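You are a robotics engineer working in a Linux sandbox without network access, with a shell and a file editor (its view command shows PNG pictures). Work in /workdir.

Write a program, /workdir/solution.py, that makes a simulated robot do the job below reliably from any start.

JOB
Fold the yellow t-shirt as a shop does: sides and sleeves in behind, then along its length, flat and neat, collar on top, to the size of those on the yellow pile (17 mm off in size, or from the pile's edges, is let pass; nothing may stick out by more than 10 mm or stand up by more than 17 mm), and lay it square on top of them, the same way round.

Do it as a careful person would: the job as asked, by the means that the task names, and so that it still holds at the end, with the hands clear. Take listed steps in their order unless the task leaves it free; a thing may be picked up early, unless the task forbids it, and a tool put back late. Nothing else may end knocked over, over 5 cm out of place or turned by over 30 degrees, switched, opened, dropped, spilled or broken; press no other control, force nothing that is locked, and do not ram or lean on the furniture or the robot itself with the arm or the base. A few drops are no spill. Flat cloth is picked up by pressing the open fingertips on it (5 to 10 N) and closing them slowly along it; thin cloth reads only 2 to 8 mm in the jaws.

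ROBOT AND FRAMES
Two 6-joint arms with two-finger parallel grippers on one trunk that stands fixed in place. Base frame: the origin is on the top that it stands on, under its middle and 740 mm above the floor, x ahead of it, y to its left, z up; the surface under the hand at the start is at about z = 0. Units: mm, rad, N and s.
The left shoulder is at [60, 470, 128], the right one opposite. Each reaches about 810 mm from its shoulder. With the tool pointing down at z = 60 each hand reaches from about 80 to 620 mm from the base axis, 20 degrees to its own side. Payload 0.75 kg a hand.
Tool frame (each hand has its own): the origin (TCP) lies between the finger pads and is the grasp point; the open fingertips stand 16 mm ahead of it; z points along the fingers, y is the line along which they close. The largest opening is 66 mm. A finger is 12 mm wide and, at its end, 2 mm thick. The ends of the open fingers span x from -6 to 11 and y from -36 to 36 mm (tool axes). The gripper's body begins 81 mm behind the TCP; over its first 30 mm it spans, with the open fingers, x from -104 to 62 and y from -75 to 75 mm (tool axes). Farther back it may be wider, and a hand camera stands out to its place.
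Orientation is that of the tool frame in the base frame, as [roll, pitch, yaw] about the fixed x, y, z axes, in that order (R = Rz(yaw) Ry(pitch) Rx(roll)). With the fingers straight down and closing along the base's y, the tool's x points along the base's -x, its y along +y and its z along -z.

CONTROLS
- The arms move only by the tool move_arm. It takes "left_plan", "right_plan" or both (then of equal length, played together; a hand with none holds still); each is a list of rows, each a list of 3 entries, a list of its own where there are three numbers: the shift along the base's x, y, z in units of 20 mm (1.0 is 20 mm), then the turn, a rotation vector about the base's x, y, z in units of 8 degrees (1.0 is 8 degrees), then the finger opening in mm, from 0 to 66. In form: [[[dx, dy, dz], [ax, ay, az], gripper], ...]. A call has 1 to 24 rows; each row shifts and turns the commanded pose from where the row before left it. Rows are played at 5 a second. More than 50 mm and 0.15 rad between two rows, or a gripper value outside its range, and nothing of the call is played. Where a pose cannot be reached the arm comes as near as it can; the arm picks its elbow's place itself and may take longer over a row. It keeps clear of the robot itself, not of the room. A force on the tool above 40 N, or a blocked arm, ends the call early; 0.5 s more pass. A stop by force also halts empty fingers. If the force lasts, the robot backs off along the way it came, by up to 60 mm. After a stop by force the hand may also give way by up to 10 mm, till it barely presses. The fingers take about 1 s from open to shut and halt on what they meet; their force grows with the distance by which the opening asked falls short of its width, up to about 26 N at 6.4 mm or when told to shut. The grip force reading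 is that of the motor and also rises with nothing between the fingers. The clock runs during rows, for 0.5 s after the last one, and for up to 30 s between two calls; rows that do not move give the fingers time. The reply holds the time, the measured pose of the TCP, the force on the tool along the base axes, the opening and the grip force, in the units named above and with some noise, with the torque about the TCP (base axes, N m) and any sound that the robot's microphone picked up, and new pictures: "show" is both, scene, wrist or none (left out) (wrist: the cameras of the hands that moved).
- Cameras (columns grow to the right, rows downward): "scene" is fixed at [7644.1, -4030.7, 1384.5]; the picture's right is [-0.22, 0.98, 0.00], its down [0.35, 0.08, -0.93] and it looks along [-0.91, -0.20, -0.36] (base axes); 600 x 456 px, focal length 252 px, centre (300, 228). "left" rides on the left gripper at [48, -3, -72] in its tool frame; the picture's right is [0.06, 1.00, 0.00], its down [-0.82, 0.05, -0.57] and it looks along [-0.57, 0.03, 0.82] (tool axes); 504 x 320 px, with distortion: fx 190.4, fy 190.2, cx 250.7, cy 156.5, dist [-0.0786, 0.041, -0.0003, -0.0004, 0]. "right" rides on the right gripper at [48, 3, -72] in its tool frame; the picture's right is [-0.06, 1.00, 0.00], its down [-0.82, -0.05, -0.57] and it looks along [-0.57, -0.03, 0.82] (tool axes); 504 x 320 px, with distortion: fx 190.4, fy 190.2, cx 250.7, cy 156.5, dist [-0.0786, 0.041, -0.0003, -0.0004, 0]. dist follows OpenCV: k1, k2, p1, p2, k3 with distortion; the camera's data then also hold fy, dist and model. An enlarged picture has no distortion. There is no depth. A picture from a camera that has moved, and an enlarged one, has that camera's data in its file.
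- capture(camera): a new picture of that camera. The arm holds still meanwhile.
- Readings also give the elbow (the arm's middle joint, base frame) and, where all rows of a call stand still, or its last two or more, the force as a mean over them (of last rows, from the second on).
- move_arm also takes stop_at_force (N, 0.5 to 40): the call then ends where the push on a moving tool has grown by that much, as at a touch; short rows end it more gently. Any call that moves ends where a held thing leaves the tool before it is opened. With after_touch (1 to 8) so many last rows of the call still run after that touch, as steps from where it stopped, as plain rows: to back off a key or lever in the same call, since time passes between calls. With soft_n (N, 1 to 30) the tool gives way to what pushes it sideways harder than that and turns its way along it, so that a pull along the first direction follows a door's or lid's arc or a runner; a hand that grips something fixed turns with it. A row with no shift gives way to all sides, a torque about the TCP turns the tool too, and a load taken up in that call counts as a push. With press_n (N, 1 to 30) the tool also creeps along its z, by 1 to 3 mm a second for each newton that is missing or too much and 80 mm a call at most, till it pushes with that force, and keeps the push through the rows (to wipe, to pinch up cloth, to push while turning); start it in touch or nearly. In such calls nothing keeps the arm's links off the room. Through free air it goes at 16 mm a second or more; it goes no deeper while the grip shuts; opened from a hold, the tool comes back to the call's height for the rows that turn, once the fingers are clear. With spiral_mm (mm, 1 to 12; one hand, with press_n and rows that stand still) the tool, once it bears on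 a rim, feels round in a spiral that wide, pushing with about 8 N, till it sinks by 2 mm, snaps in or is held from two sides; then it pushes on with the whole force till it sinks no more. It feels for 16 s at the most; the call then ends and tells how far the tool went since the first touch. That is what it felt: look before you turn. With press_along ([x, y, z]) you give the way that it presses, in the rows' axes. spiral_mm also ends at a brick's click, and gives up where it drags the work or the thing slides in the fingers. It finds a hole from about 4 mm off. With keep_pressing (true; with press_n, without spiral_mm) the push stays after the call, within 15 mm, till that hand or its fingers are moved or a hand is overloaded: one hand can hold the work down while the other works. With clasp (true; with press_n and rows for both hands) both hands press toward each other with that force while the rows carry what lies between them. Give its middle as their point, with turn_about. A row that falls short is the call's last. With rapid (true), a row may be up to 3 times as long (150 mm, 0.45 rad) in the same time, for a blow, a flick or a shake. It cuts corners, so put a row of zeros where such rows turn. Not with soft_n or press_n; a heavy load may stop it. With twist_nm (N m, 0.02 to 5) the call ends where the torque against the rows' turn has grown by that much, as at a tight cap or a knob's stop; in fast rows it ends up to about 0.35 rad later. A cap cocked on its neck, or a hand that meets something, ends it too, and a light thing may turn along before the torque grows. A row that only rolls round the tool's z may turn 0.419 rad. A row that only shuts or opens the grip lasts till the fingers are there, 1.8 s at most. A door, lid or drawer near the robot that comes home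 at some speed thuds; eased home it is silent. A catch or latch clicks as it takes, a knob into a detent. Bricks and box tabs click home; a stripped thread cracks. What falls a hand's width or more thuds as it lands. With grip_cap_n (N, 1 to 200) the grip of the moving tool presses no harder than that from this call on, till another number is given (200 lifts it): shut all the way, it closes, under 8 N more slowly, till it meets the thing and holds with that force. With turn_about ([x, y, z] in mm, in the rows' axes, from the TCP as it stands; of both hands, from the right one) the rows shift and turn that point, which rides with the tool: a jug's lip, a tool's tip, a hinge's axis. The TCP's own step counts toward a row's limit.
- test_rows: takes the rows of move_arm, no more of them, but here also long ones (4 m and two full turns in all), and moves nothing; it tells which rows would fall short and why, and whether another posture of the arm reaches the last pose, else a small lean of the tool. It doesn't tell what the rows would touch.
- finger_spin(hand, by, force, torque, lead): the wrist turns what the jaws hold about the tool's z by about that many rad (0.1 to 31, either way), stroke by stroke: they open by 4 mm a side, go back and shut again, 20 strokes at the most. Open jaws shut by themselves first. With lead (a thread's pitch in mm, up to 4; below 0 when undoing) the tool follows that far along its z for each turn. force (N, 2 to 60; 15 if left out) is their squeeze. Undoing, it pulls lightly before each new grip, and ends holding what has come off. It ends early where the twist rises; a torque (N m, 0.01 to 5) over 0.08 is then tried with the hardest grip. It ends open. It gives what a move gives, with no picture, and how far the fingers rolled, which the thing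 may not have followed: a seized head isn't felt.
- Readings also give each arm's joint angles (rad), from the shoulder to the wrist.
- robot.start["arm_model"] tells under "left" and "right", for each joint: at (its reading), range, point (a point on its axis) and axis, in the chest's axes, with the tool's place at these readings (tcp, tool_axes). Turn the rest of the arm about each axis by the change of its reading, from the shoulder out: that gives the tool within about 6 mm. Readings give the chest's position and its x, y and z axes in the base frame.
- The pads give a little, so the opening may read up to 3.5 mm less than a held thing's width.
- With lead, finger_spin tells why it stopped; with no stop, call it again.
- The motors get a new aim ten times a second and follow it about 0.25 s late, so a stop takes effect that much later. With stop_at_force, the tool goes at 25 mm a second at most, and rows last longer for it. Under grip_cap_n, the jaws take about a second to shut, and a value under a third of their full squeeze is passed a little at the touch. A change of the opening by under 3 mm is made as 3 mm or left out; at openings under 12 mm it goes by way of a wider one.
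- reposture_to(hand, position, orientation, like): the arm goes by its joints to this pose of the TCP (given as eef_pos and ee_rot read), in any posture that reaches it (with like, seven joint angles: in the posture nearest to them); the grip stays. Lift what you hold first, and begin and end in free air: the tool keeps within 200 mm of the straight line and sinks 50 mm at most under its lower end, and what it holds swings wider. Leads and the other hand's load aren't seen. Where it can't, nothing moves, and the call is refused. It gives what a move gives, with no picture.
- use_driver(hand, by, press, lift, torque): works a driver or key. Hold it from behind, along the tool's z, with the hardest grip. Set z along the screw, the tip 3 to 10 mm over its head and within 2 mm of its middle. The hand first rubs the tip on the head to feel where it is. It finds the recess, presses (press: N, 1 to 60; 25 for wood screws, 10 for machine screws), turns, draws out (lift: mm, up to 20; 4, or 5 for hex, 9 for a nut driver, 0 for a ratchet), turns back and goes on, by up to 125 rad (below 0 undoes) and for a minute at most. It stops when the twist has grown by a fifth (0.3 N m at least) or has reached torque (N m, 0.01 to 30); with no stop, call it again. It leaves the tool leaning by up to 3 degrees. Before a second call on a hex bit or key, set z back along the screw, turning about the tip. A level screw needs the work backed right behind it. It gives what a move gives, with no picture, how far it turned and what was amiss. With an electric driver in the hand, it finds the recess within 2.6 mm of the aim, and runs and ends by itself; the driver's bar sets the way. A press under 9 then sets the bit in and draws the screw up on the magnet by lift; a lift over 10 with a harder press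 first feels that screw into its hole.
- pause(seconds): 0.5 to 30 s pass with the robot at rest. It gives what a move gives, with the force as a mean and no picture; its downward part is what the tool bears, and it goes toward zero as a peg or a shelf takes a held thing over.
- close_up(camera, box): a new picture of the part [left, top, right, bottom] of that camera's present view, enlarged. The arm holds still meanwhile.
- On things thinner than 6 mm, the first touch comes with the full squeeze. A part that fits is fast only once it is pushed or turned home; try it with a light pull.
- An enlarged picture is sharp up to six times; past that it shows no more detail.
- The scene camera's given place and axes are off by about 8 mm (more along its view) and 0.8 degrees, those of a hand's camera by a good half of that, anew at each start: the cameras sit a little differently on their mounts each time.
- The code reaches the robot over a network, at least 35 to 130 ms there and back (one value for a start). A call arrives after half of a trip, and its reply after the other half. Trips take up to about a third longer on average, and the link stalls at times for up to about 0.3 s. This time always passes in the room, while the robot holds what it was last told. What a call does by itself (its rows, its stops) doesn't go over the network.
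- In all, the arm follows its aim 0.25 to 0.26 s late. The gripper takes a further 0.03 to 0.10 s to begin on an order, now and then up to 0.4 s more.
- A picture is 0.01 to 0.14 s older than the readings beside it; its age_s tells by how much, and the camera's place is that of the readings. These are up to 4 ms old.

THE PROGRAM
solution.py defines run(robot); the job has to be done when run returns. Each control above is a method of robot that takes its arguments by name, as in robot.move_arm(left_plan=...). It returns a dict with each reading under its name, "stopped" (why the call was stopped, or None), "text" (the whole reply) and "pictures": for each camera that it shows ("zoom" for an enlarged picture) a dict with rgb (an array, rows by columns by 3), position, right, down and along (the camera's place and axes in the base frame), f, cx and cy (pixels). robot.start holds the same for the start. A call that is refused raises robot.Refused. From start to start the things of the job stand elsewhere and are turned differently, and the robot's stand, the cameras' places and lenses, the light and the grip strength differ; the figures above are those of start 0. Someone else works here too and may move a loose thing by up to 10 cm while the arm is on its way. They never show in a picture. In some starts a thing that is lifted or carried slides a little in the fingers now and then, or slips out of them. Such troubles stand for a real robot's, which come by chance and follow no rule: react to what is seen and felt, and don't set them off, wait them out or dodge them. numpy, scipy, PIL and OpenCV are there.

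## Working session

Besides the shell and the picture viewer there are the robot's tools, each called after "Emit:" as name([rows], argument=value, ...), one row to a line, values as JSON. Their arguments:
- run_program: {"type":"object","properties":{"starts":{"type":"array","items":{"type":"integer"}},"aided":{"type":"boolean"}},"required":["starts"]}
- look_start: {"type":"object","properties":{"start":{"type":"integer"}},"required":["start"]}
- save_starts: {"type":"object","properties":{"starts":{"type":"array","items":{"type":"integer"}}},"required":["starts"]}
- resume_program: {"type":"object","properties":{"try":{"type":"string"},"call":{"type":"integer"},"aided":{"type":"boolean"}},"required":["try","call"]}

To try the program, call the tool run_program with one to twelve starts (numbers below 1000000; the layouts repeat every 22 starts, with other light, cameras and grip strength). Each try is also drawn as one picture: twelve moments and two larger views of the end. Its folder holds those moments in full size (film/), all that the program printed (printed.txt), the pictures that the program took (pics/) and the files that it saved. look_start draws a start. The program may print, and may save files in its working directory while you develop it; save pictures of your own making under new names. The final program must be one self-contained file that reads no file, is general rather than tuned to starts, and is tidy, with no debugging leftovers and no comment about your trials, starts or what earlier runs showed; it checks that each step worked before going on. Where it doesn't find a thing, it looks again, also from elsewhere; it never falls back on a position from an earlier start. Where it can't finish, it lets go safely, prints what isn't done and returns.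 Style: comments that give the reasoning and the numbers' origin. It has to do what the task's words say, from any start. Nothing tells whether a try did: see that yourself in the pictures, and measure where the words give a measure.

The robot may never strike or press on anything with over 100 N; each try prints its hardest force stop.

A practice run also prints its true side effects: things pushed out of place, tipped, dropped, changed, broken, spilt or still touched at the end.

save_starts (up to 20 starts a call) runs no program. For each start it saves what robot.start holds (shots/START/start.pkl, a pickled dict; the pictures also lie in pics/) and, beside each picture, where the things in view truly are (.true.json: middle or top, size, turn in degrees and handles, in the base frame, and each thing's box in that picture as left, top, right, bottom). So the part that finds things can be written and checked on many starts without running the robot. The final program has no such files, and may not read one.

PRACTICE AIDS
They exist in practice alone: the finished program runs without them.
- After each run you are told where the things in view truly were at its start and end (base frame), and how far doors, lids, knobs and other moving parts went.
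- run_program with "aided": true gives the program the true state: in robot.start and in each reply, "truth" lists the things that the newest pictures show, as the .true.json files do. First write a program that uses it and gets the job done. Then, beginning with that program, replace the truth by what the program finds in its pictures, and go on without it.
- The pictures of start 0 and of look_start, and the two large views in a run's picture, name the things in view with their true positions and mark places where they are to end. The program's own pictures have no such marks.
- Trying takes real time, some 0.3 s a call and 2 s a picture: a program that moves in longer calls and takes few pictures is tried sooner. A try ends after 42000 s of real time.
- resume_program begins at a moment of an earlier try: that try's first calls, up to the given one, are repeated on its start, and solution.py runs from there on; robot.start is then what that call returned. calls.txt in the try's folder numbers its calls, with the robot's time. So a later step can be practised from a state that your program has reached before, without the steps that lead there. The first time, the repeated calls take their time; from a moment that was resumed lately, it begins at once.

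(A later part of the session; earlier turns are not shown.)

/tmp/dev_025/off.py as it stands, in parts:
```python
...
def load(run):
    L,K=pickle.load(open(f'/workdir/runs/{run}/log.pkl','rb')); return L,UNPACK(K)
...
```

```bash
cd /workdir/dev; cat fake.py dryall.sh t40.py t41.py t21.py ed.py e11.py; cat piles.json | head -c 2500; ls /workdir /workdir/runs | head -60
```

```text
# kinematic stand-in for dry runs: no physics, pictures of a plain table with an optional plan-view texture
from off import *
import off
class Fake:
    class Refused(Exception): pass
    def __init__(s,start=13):
        s.start=pickle.load(open(f'/workdir/shots/{start}/start.pkl','rb')); s.t=0; s.rows=0
        s.start['truth']=json.load(open(f'/workdir/shots/{start}/pics/000_scene.true.json'))['things']
        s.P={h:(np.array(s.start[h+'_eef_pos']),Rotation.from_euler('xyz',s.start[h+'_ee_rot']).as_matrix()) for h in HANDS}
        s.g={h:66. for h in HANDS}; s.seat={}; s.tex=None
        for h in HANDS:
            p=s.start['pictures'][h]; P,R=s.P[h]
            s.seat[h]=(R.T@(p['position']-P),R.T@np.array([p['right'],p['down'],p['along']]).T)
    def rep(s,**k):
        r=dict(stopped=None,text='',time_s=round(s.t,1),pictures={},truth=s.start['truth'])
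        for h in HANDS:
            r[h+'_eef_pos']=s.P[h][0].tolist();r[h+'_ee_rot']=Rotation.from_matrix(s.P[h][1]).as_euler('xyz').tolist()
            r[h+'_width']=max(s.g[h],4);r[h+'_wrist_force']=[0,0,0];r[h+'_grasp_force']=0
            r[h+'_joint angles']=np.insert(inverse(h,*s.P[h])*([-1,1,1,-1,1,-1] if h=='left' else 1),2,0)
        r.update(k);return r
    def move_arm(s,left_plan=None,right_plan=None,rapid=False,press_n=None,stop_at_force=None,**k):
        pl={h:p for h,p in zip(HANDS,(left_plan,right_plan)) if p}
        n={len(p) for p in pl.values()};assert len(n)==1;n=n.pop();assert 1<=n<=24
        assert not(rapid and press_n)
        for i in range(n):
            for h,p in pl.items():
                d,a,g=p[i];m=3 if rapid else 1
                assert np.linalg.norm(d)*20<=50*m and np.linalg.norm(a)*rad(8)<=.15*m and 0<=g<=66,p[i]
                s.P[h]=(s.P[h][0]+np.array(d)*20,rot(np.array(a)*rad(8))@s.P[h][1]);s.g[h]=g
                q=inverse(h,*s.P[h])
                if not(np.all(q>Q_MIN-[.07,.06,.2,.1,.2,.1]) and np.all(q<Q_MAX+.07)): print('FAKE unreachable',h,q,s.P[h][0],'call',len(off._LOG)+1)
                if pole_gap(h,q)<0: print('FAKE pole',h,s.P[h][0],'call',len(off._LOG)+1)
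            if arm_gap({h:inverse(h,*s.P[h]) for h in HANDS})<0: print('FAKE arms',[s.P[h][0] for h in HANDS],'call',len(off._LOG)+1)
        if press_n:
            for h in pl: p,r=s.P[h]; s.P[h]=(at(p,16*-r[2,2]+2),r)
        s.t+=n*.2+.6;return s.rep()
    def pause(s,seconds): s.t+=seconds;return s.rep()
    def pic(s,h,box=None):
        if h=='scene': return s.start['pictures'][h]
        p=dict(s.start['pictures'][h]);P,R=s.P[h];p['position']=P+R@s.seat[h][0];M=R@s.seat[h][1];p['right'],p['down'],p['along']=M.T
        p['dist']=np.zeros(5);p['fy']=p['f']
        if box: z=504/(box[2]-box[0]);p['f']=p['fy']=p['f']*z;p['cx']=(p['cx']-box[0])*z;p['cy']=(p['cy']-box[1])*z
        p['rgb']=np.full((320,504,3),170,np.uint8)
        if s.tex is not None:
            v,u=np.mgrid[:320,:504];d=np.dstack([(u+.5-p['cx'])/p['f'],(v+.5-p['cy'])/p['f'],np.ones(u.shape)])@M.T
            xy=p['position'][:2]+d[...,:2]*(p['position'][2]/np.maximum(-d[...,2:],1e-3))
            pl,img=s.tex;ij=((xy-pl.origin)/pl.cell).astype(np.float32)
            p['rgb']=cv2.remap(np.clip(img*.85,0,255).astype(np.uint8),ij[...,1],ij[...,0],cv2.INTER_LINEAR,borderValue=(90,80,70))
            xy=p['position'][:2]+d[...,:2]*((p['position'][2]-58)/np.maximum(-d[...,2:],1e-3));ij=((xy-pl.origin)/pl.cell).astype(np.float32)
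            t=cv2.remap((s.top*.85).astype(np.uint8),ij[...,1],ij[...,0],cv2.INTER_NEAREST);p['rgb']=np.where(t.any(2,keepdims=True),t,p['rgb'])
        return p
    def capture(s,camera): return s.rep(pictures={camera:s.pic(camera)})
    def close_up(s,camera,box): return s.rep(pictures={'zoom':s.pic(camera,box)})
def dry(exp,start=13,tex=None):
    os.makedirs('/tmp/dry',exist_ok=True);os.chdir('/tmp/dry')
    exec(compile(open('/workdir/dev/'+exp).read(),exp,'exec'),off.__dict__)
    F=Fake(start);F.tex=tex;off.run(F);print('sim time',F.t)
if __name__=='__main__': dry(sys.argv[1],int(sys.argv[2]) if len(sys.argv)>2 else 13)
#!/bin/bash
cd /workdir/dev; export OMP_NUM_THREADS=1 OPENBLAS_NUM_THREADS=1
echo "$@" | tr ' ' '\n' | xargs -P2 -I{} sh -c 'python3 fk.py x.py {} > /tmp/dry/out{}.txt 2>&1'
for s in "$@"; do echo "--- $(tail -1 /tmp/dry/out$s.txt | cut -c1-150)  FAKE: $(grep FAKE /tmp/dry/out$s.txt | awk '{print $2,$3,$NF}' | sed 's/\[array.*,//' | sort | uniq -c | tr -s ' ' | tr '\n' ';' | cut -c1-200)"
awk '/^=====/{st=$2" "$NF} /^TIGHT|TROUBLE|NO CLEAR/{print "   ",st,substr($0,1,80)} /===== fetch/{print "    fetch"}' /tmp/dry/$s/log.txt | awk '!(/TIGHT/ && $5>8 && $7>4 && $9<30 && $11>-0.05)' | head -6; done
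# t40.py RUN s[:a:b],s... [cols] [cell]: the 'seen' list as plan pictures
from off import *
R=sys.argv[1]; ims=[];lab=[]; cols=int(sys.argv[3]) if len(sys.argv)>3 else 8; cell=float(sys.argv[4]) if len(sys.argv)>4 else 2.5
def enh(m,k=1.0,s=16):
    g=m[...,:2].mean(2); return m*(1+k*(g-cv2.GaussianBlur(g,(0,0),s))/np.maximum(g,30))[...,None]
for a in sys.argv[2].split(','):
    s,*r=a.split(':'); L,K=load(f'{R}_start{s}'); S=list(enumerate(K['seen']))
    if len(r)==2: S=S[int(r[0] or 0):int(r[1] or 999)]
    elif len(r)==1: S=[S[int(i)] for i in r[0].split('+')]
    for i,e in S:
        o=e['outline']; c=(o.max(0)+o.min(0))/2
        P=Plan(c,np.array([285,255]) if cell>1.2 else np.array([255,190]) if cell>.9 else np.array([160,150]),cell)
        im=marks(grid(enh(P.mosaic(e['views'],e['z'])[0],1,20/cell)*.95,P,200),P,e['T'])
        for p in o[::2]: cv2.circle(im,px(P,p),0,(0,120,0))
        ims.append(im); lab.append(f"{s}.{i} {e['stage'].replace('hang heap=','')} c{e['call']}")
    if '-r' in sys.argv:
        while len(ims)%cols: ims.append(np.zeros((2,2,3))); lab.append('')
save('/tmp/a.png',tile(ims,cols,lab))
# final views in the pile's true frame
from t18 import *
R=sys.argv[1]; ims=[];lab=[]
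for a in sys.argv[2].split(','):
    s,*key=a.split(':'); key=(key or ['final'])[0]; L,K=load(f'{R}_start{s}' if '_' not in s else s)
    if key not in K: continue
    T=K[key+'_T']; t=K['pile_T']; F=Frame(t['centre'][:2],rad(t['yaw']+90))
    P2=Plan(t['centre'],np.array([170,160]),1.)
    m=P2.mosaic(K[key][:4],80)[0]
    g=m[...,:2].mean(2); m=m*(1+1.0*(g-cv2.GaussianBlur(g,(0,0),16))/np.maximum(g,30))[...,None]
    im=marks(grid(m*.95,P2,100),P2,T); out=[im]
    if '-h' in sys.argv:
        P=Plan(t['centre'],np.array([170,160]),1.25); H,q,n=relief(P,K[key],np.r_[0,np.arange(63,126,3.)])
        c=cv2.applyColorMap(np.clip((H-62)*255/50,0,255).astype(np.uint8),cv2.COLORMAP_TURBO)[...,::-1]*np.clip(q/.4,0,1)[...,None]
        out.append(cv2.resize(grid(c,P,1000),im.shape[1::-1]))
    for x in out: cv2.polylines(x,[np.array([px(P2,F.world((a*114.5,b*94.5))) for a,b in ((1,1),(1,-1),(-1,-1),(-1,1))])],True,(0,160,0),1)
    ims+=out; lab+=[f'{s} {key} top {T["top_z"]-62}','' ][:len(out)]
save('/tmp/a.png',tile(ims,int(sys.argv[3]) if len(sys.argv)>3 else 4,lab))
from off import *
ims=[];lab=[]
for a in sys.argv[1].split(','):
    R,s,c0,c1=(a.split(':')+['0','9999'])[:4]
    L,K=load(f'{R}_start{s}')
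    for what,c,v in K['peek']:
        if int(c0)<=c<=int(c1): ims.append(cv2.resize(v.rgb,None,fx=.75,fy=.75,interpolation=cv2.INTER_AREA)); lab.append(f'{R} {s} {what} {c} {v.hand}')
save('/tmp/a.png',tile(ims,4,lab))
def sub(f,a,b,n=1):
    s=open('/workdir/dev/'+f).read(); assert a in s,(f,a); open('/workdir/dev/'+f,'w').write(s.replace(a,b) if n==0 else s.replace(a,b,n))
def run(robot):
    A = Arms(robot); v = VARIANT(robot)
    try:
        NOTE(v, survey(A)); L = Lookouts(A); KEEP("survey", [])
        pile = Frame((229, -265), rad(-28))
        box = [np.array([[*pile.world((a * 125, b * 105)), z] for a in (-1, 1) for b in (-1, 1) for z in (0, 66)])]
        A.skyline = lambda p: np.where((np.abs(pile.local(p)) < (125, 105)).all(1), 70, np.where(p[:, 0] > 700, 280, 6))
        spots = {"left": make_spot((108, 108), 4, rad(-70), rad(12) * towards(rad(-75))), "right": make_spot((290, 58), 4, rad(70), rad(12) * towards(rad(66)))}
        stand_off(A, spots); pinch(A, spots, 30, height=56, force=6)
        NOTE("lay1", hang_and_lay(A, np.array([165, 150.]), rad(80), -towards(rad(-10)), 318, 340, drag=30))
        let_go(A, HANDS, 40)
        S = look(A, L, "one", area(Frame((320, 130), 0), (-190, 190), (-200, 200)), 5, box)
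        way = towards(rad(-13)); F = Frame((158, 133), rad(-12))
        for k in range(2):
            g = corner_grips(S, way, 17)
            spots = {h: landing(A, h, g[h], 2, heading(way))[0] for h in HANDS}
            stand_off(A, spots); pinch(A, spots, 28, force=7)
            NOTE("lay2", g, hang_and_lay(A, np.array([552, 53.]), rad(77), way, np.linalg.norm(g["left"] - g["right"]) + 5, 400, shake=False, drag=20))
            let_go(A, HANDS, 36, dict.fromkeys(HANDS, way * 8))
            S = look(A, L, f"two{k}", np.vstack([area(F, (-10, 440), (-160, 160)), area(F, (40, 180), (-225, 225))[::3]]), 5, box)
            yoke, miss = S.fit_yoke(); NOTE("yoke", yoke.origin, math.degrees(yoke.angle), miss)
            if miss < 2.2: break
        else: return
        F = middle_line(S, yoke); st = dict(bite=19, bend=4, to=rad(12), stroke=14); half = 88
        hem, sleeve = (365, 450, .4), (25, 190, -.2)
        needs = [(-1, hem), (1, hem), (-1, sleeve), (1, sleeve)]
        def report(name):
            sp = reaches(S, F) - 90; NOTE(name, F.origin, round(math.degrees(F.angle), 1), sp[0, ::3].round().astype(int), sp[1, ::3].round().astype(int)); return sp
        for k in range(5):
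            report("spare")
            done = turn_in(A, S, F, needs, half, st)
            needs = [n for n in needs if n not in done]
            S = look(A, L, f"side{k}", np.vstack([area(F, (-10, 440), (-125, 125))] + [area(F, (40, 180), (-225, 225))[::3]] * bool(needs)), 7, box)
            if not needs:
                FAKE(A, F, 0, 430, 99)
                sp = reaches(S, F) - 90
                for sign, side in zip((1, -1), sp):
                    for zone in (sleeve, hem):
                        if side[(STATIONS > zone[0]) & (STATIONS < zone[1])].max() > 34: needs.append((sign, zone))
                if not needs: break
        for k in range(3):
            sp = report("before")
            i, j = np.unravel_index(sp.argmax(), sp.shape)
            if sp.max() < 7: break
            u = np.clip(STATIONS[sp[i] > sp.max() - 3].mean(), 55, 395)
            smooth_in(A, F, 1 - 2 * i, u, 90 + sp[i][np.abs(STATIONS - u) < 25].mean(), half, 0)
            S = look(A, L, f"smooth{k}", area(F, (-10, 440), (-110, 110)), 7, box)
        report("final"); F = strip_line(S, F); report("strip")
        kind = "BBBBBBBBAADD"[v]; by_hem = kind == "A"
        for k in range(2):
            ok = fold_up(A, S, F, 226 if by_hem else 228, int(by_hem), dict(bite=21, arc=.6, stroke=14, trail=rad(12)) if by_hem else dict(bite=26, arc=(.55, .85)[v % 2], stroke=20, trail=rad(12)))
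            FAKE(A, F, 0 if by_hem else 230, 220 if by_hem else 450, 93)
            S = look(A, L, "half", area(F, (-10, 440) if not ok else (-10, 235) if by_hem else (215, 465), (-110, 110)), 14 if ok else 7, box)
            if ok: break
        stereo(A, L, "packet", S.centre, 20, "left")
        F = strip_line(S, F, np.arange(45., 200, 10) + (0 if by_hem else 205))
        uv = F.local(S.points); lo, hi = np.percentile(uv, [.1, 99.9], axis=0); NOTE("packet", lo, hi, hi - lo)
        bite = (20, 28)[v // 2 % 2] if kind == "B" else (44, 50)[v % 2]
        G = side_grips(A, S, F, hi[0] - 60, bite, 6) if kind == "B" else end_grips(A, S, F, int(not by_hem), bite, 5)
        NOTE("carry", {h: (F.local(g.spot), g.spot[3:], g.cost) for h, g in G.items()})
        take(A, G, 12 if kind == "B" else 6, 50)
        held = {h: F.local(g.spot) for h, g in G.items()}
        mid = np.array([(lo[0] + hi[0]) / 2, 0]); flip = -1 if by_hem else 1
        goal = {h: pile.world((p - mid) * (flip, 1)) for h, p in held.items()}
        hang = abs(np.mean([p[0] for p in held.values()]) - (hi[0] if by_hem else lo[0])) + 8
        draw = pile.axes[0]; turn = wrap(pile.angle - F.angle); back = -flip * F.axes[0]
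        pitch = rad(30) * (v // 4 % 2) if kind == "B" else 0
        m = Move(A, HANDS)
        def go(points, z, share, step=42, up=1.):
            leans = {h: rot_z(share * turn)[:2, :2] @ g.spot[4:] + up * pitch * draw for h, g in G.items()} if kind == "B" else None
            spots, c = both_aloft(A, points, z, {h: g.spot[3] + share * turn for h, g in G.items()}, leans); m.to(spots, step)
            NOTE("   way", round(z), round(c, 1), {h: (s, forward(h, posture(h, s))[1][:, 2]) for h, s in spots.items()})
        for a, z in ((5, 45), (.3 * hang, .78 * hang), (.85 * hang, 62 + hang + 25)):
            go({h: g.spot[:2] + back * a for h, g in G.items()}, z, 0, up=min(z / 150, 1))
        go({h: p - draw * (hang + 0) for h, p in goal.items()}, 62 + hang + 25, 1, 36)
        if not m.play(learn=.7): return
        KEEP("hang", [A.view("right"), A.view("left")]); t = TRUTH(A); NOTE("hang", t["own_corners"], t["neck"], t["centre"], [A.width(h) for h in HANDS])
        m = Move(A, HANDS)
        for a, z in ((hang - 8, hang - 10), (.6 * hang, .66 * hang), (20, 50)):
            go({h: p - draw * a for h, p in goal.items()}, 62 + z, 1, 30)
        m.play(learn=1)
        KEEP("low", [A.view("right"), A.view("left")])
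        m = Move(A, HANDS)
        if kind == "B":
            go({h: p + draw * 4 for h, p in goal.items()}, 62 + 36, 1, 30); go(goal, 62 + 11, 1, 14, up=.3)
        else: go(goal, 62 + (20 if by_hem else 10), 1, 20)
        m.play()
        signs = sides_of(pile)
        let_go(A, HANDS, min(bite + 12, 66), {h: (pile.axes[1] * signs[h] if kind == "B" else draw) * bite * .6 for h in HANDS})
        stand_back(A, *HANDS)
        def final(name):
            stereo(A, L, name, pile.origin, 80)
            try:
                S = cloth_patches(Plan(pile.origin, np.array([200, 200]), 1.5), _KEEP[name], 75)[0]; uv = pile.local(S.points); NOTE("on pile", np.percentile(uv, [.2, 99.8], axis=0).T.ravel())
            except IndexError: pass
            t = TRUTH(A); NOTE(name, "top", t["top_z"], "local", pile.local(np.array(t["corners"])).round().tolist(), "own", pile.local(np.array(t["own_corners"])).round().tolist(), "neck", pile.local(np.array(t["neck"])), "centre", pile.local(np.array(t["centre"])))
        final("pile")
        h = "right"
        for k, (u, w) in enumerate(((-96, -45), (-96, 45), (60, 42), (60, -42))):
            spot = landing(A, h, pile.world((u, w)), 72, pile.angle + math.pi / 2)[0]
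            if k == 0: stand_off(A, {h: spot}); m = Move(A, [h])
            m.to({h: shifted(spot, z=45)}).to({h: spot}, 16).to({h: pressing(h, spot, 3)}).to().to({h: shifted(spot, z=45)}, 25)
        m.to({h: shifted(spot, z=120)}).play()
        final("patted")
    finally:
        DUMP()
{"0": [167.0, -211.0, 31.0, 137.0, 153.0], "1": [197.0, -209.0, -19.0, 175.0, 46.0], "2": [255.0, -171.0, 8.0, 111.0, 208.0], "3": [175.0, -168.0, -8.0, 75.0, 173.0], "4": [222.0, -191.0, 23.0, 45.0, 149.0], "5": [197.0, -212.0, -34.0, 175.0, 26.0], "6": [203.0, -176.0, -13.0, 170.0, 146.0], "7": [226.0, -151.0, -9.0, 133.0, 127.0], "8": [239.0, -199.0, -36.0, 176.0, 233.0], "9": [125.0, -231.0, -7.0, 161.0, 97.0], "10": [201.0, -210.0, -6.0, 124.0, 121.0], "11": [165.0, -272.0, -12.0, 139.0, 141.0], "12": [84.0, -222.0, 8.0, 128.0, 125.0], "13": [229.0, -265.0, -28.0, 195.0, 89.0], "14": [127.0, -186.0, 18.0, 168.0, 168.0], "15": [40.0, -208.0, 24.0, 9.0, 161.0], "16": [253.0, -103.0, -13.0, 72.0, 226.0], "17": [38.0, 229.0, -170.0, 20.0, -179.0], "18": [251.0, -228.0, 29.0, 174.0, 44.0], "19": [123.0, -232.0, 3.0, 195.0, 70.0], "20": [252.0, -115.0, -33.0, 118.0, 148.0], "21": [-15.0, -245.0, 14.0, 90.0, 178.0]}/workdir:
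dev
pics
runs
shots
solution.py
start0

/workdir/runs:
006_start13
007_start0
007_start13
007_start17
007_start21
009_start0
009_start13
009_start16
009_start17
009_start57
009_start79
010_start101
010_start123
010_start13
010_start145
010_start167
010_start189
010_start211
010_start233
010_start255
010_start35
010_start57
010_start79
011_start101
011_start123
011_start13
011_start145
011_start167
011_start189
011_start211
011_start233
011_start255
011_start35
011_start57
011_start79
012_start0
012_start1
012_start10
012_start2
012_start3
012_start4
012_start5
012_start6
012_start7
012_start8
012_start9
013_start11
013_start12
013_start13
013_start14
013_start15
```

```bash
cd /workdir/dev; cat fk.py; cat off.py | head -70; grep -n "^seen\|=====" ../runs/025_start1/log.txt | cut -c1-150; python3 t40.py 025 1 6 2.3; cp /tmp/a.png /tmp/b.png; cat ../shots/1/pics/000_scene.true.json | python3 -c "
import json,sys
for t in json.load(sys.stdin)['things']:
    if 'shirt' in t['name']: print(t)"
```

```text
from fake import *
s=int(sys.argv[2]); T=fake_table(s%22); P=Plan((0,0),850,2.)
base=np.where((T.plan.read(T.margin,P.xy)>-5)[...,None],200,np.array([120,100,90])).astype(np.uint8)
def poly(m,pts,c): cv2.fillPoly(m,[((np.array(pts)-P.origin)/P.cell)[:,::-1].round().astype(np.int32)],c)
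def rect(F,u0,u1,v): return F.world([(u0,-v),(u1,-v),(u1,v),(u0,v)])
Y=(230,190,70)
top=np.zeros(P.shape+(3,),np.uint8); poly(top,rect(T.pile,-110,104,90),Y); poly(top,rect(T.pile,-15,15,65),(110,90,120)); poly(top,rect(T.pile,-65,-42,65),(110,90,120))
def show(R,F,what):
    m=base.copy(); h=np.vstack([HALF_YOKE,[(48,150),(95,222),(170,185),(165,153),(430,153)]])
    if what=='heap':
        a=np.linspace(0,6.28,30); poly(m,F.world(np.c_[120*np.cos(a),85*np.sin(a)]),Y)
    else: poly(m,{'flat':F.world(np.vstack([h,h[::-1]*[1,-1]])),'strip':rect(F,0,430,91),'packet':rect(F,250,478,93)}[what],Y)
    R.tex=(P,m); R.top=top
Fake.show=show
H={0:-12,1:-46,2:1,3:-26,4:9,5:-19,6:-38,7:-53,8:-50,9:8,10:-19,11:-8,12:-57,13:0,14:6,15:-34,16:-26,17:148,18:-10,19:-47,20:-38,21:-52}
os.makedirs(f'/tmp/dry/{s}',exist_ok=True);os.chdir(f'/tmp/dry/{s}')
exec(compile(open('/workdir/dev/'+sys.argv[1]).read(),'x','exec'),off.__dict__)
R=Fake(s); R.show(Frame(PL[str(s%22)][3:],rad(H[s%22]-22)),'heap'); t=time.time(); off.run(R); print(s,'sim time',round(R.t),'cpu',round(time.time()-t))
# offline helpers
import sys, os, glob, json
for f in ['p0_dev.py']+sorted(glob.glob('/workdir/dev/p[1-8]_*.py')):
    exec(compile(open(os.path.join('/workdir/dev',f)).read(),f,'exec'))
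np.set_printoptions(suppress=True,linewidth=200,precision=2)
class FakeRobot:
    def __init__(s,start): s.start=start
def UNPACK(x):
    if isinstance(x,list): return [UNPACK(y) for y in x]
    if isinstance(x,dict):
        if '__view__' in x:
            v=View.__new__(View); v.fellow=np.r_[0,DRAWN_IN]; v.unhidden=None; v.layers=None; v.gain=np.ones(3,np.float32); v.__dict__.update(x['__view__'])
            if v.rgb.ndim<3: v.rgb=np.ascontiguousarray(cv2.imdecode(v.rgb,1)[...,::-1])
            return v
        return {k:UNPACK(v) for k,v in x.items()}
    return x
def load(run):
    L,K=pickle.load(open(f'/workdir/runs/{run}/log.pkl','rb')); return L,UNPACK(K)
def save(path,img): cv2.imwrite(path,np.ascontiguousarray(np.clip(img,0,255).astype(np.uint8)[...,::-1]))
def tile(ims,cols,labels=None):
    ims=[np.clip(i if i.ndim==3 else np.dstack([i]*3),0,255).astype(np.uint8) for i in ims]
    h=max(i.shape[0] for i in ims);w=max(i.shape[1] for i in ims)
    W=np.zeros((h*((len(ims)+cols-1)//cols),w*cols,3),np.uint8)
    for k,i in enumerate(ims):
        y,x=(k//cols)*h,(k%cols)*w; W[y:y+i.shape[0],x:x+i.shape[1]]=i
        if labels: cv2.putText(W,str(labels[k]),(x+3,y+14),0,.5,(255,0,255),1,cv2.LINE_AA)
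    return W
def grid(img,P,step=50):
    """plan image turned so that x is up and y is left, with a labelled grid"""
    im=np.ascontiguousarray(np.clip(img,0,255).astype(np.uint8)[::-1,::-1]); H,W=im.shape[:2]
    x0,y0=P.origin; x1,y1=P.xy[-1,-1]
    for x in range(int(np.ceil(x0/step))*step,int(x1)+1,step):
        r=int(round((x1-x)/P.cell)); cv2.putText(im,str(x),(1,r-2),0,.35,(200,0,0),1,cv2.LINE_AA)
        for y in range(int(np.ceil(y0/step))*step,int(y1)+1,step):
            c=int(round((y1-y)/P.cell)); cv2.drawMarker(im,(c,r),(255,0,0),cv2.MARKER_CROSS,5)
    for y in range(int(np.ceil(y0/step))*step,int(y1)+1,step):
        cv2.putText(im,str(y),(int((y1-y)/P.cell)+2,H-3),0,.35,(200,0,0),1,cv2.LINE_AA)
    return im
def px(P,xy):
    x1,y1=P.xy[-1,-1]; return (int(round((y1-xy[1])/P.cell)),int(round((x1-xy[0])/P.cell)))
def marks(im,P,T):
    if not T: return im
    for k,c in enumerate(T['own_corners']+[T['neck']]):
        cv2.circle(im,px(P,c),3,(0,0,255),-1); cv2.putText(im,['h0','h1','s2','s3','n'][k],tuple(np.add(px(P,c),(4,-3)).tolist()),0,.4,(0,0,255),1,cv2.LINE_AA)
    return im
PL=json.load(open('/workdir/dev/piles.json'))
def layout(s):
    L,K=load(f'012_start{s}' if s<11 else f'013_start{s}')
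    V=K['scan']+K['survey']; G={h:np.ones(3,np.float32) for h in HANDS}
    for v in V: v.gain=G[v.hand]
    balance(V); return L,K
def fake_table(s):
    q=PL[str(s)]; p=Pile.__new__(Pile); Frame.__init__(p,q[:2],rad(q[2])); p.top=62
    T=Table.__new__(Table); T.plan=Plan((0,0),850,5.); T.pile=p
    T.margin,T.things=pickle.load(open(f'/tmp/table{s}.pkl','rb'))[:2]
    T.arms=Arms(FakeRobot(pickle.load(open(f'/workdir/shots/{s}/start.pkl','rb')))); T.arms.skyline=T.skyline; T.arms.side=-1 if s==17 else 1
    return T
35:seen 0 start area 27886 centre [160.52  55.03] open 0.23 top 68.0 [[181.0, 76.0, 1.0], [161.0, 61.0, 1.0], [177.0, -8.0, 1.0], [108.0, 93.0, 7.0]] 
37:===== hang heap=True end=-1 call 75
65:seen 1 hang heap=True end=-1 area 89237 centre [270.06 157.44] open 0.64 top 37.0 [[406.0, 270.0, 11.0], [393.0, 4.0, 2.0], [157.0, -2.0, 18.0], [2
68:===== hang heap=False end=1 call 122
82:seen 2 hang heap=False end=1 area 130268 centre [354.21 137.29] open 0.89 top 32.0 [[588.0, 189.0, 10.0], [501.0, -61.0, 2.0], [197.0, -18.0, 1.0],
85:===== hang heap=False end=-1 call 156
107:seen 3 hang heap=False end=-1 area 125885 centre [297.76 180.73] open 0.87 top 43.0 [[528.0, 245.0, 2.0], [422.0, -37.0, 11.0], [75.0, 101.0, 5.0]
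111:seen 4 hang heap=False end=-1 area 125624 centre [297.74 181.56] open 0.87 top 43.0 [[528.0, 245.0, 2.0], [422.0, -37.0, 11.0], [75.0, 101.0, 5.0]
114:===== hang heap=False end=1 call 212
128:seen 5 hang heap=False end=1 area 135074 centre [343.97 131.88] open 0.92 top 23.0 [[603.0, 205.0, 2.0], [506.0, -76.0, 6.0], [165.0, -46.0, 3.0],
130:===== side call 246
144:seen 6 side area 120976 centre [344.03 151.83] open 0.83 top 25.0 [[603.0, 203.0, 2.0], [548.0, 42.0, 19.0], [206.0, -51.0, 6.0], [302.0, 336.0, 1
148:seen 7 side area 120499 centre [344.1 151.2] open 0.83 top 25.0 [[603.0, 203.0, 2.0], [548.0, 42.0, 19.0], [206.0, -51.0, 6.0], [302.0, 336.0, 1.0
150:===== side call 299
166:seen 8 side area 93910 centre [353.97 163.23] open 0.64 top 36.0 [[560.0, 100.0, 30.0], [547.0, 43.0, 22.0], [297.0, 200.0, 22.0], [326.0, 327.0, 
170:seen 9 side area 92963 centre [353.9  162.38] open 0.64 top 36.0 [[560.0, 100.0, 30.0], [547.0, 43.0, 22.0], [297.0, 200.0, 22.0], [326.0, 327.0, 
172:===== side call 349
186:seen 10 side area 75337 centre [357.57 135.11] open 0.52 top 39.0 [[552.0, 101.0, 31.0], [546.0, 43.0, 22.0], [293.0, 187.0, 17.0], [258.0, 200.0,
188:===== smooth call 375
197:seen 11 smooth area 71845 centre [354.36 131.45] open 0.51 top 36.0 [[557.0, 102.0, 29.0], [547.0, 43.0, 22.0], [293.0, 187.0, 18.0], [256.0, 202.
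199:===== smooth call 397
208:seen 12 smooth area 70119 centre [354.25 133.78] open 0.5 top 36.0 [[557.0, 101.0, 30.0], [546.0, 41.0, 21.0], [293.0, 187.0, 18.0], [256.0, 202.0
210:===== length call 419
239:seen 13 length area 36832 centre [492.3   88.96] open 0.27 top 42.0 [[578.0, 86.0, 21.0], [565.0, 28.0, 4.0], [508.0, 109.0, 5.0], [439.0, 168.0, 
245:===== stack call 462
{'name': 'yellow t-shirt', 'centre': [175.0, 46.0, 24.0], 'corners': [[231.0, 155.0, 27.0], [128.0, 166.0, 12.0], [114.0, -41.0, 11.0], [235.0, -55.0, 2.0]], 'top_z': 68.0, 'own_corners': [[181.0, 76.0, 1.0], [161.0, 61.0, 1.0], [177.0, -8.0, 1.0], [108.0, 93.0, 7.0]], 'lies_open': 0.23, 'neck': [231.0, 22.0, 10.0], 'box': [384, 234, 398, 240]}
```

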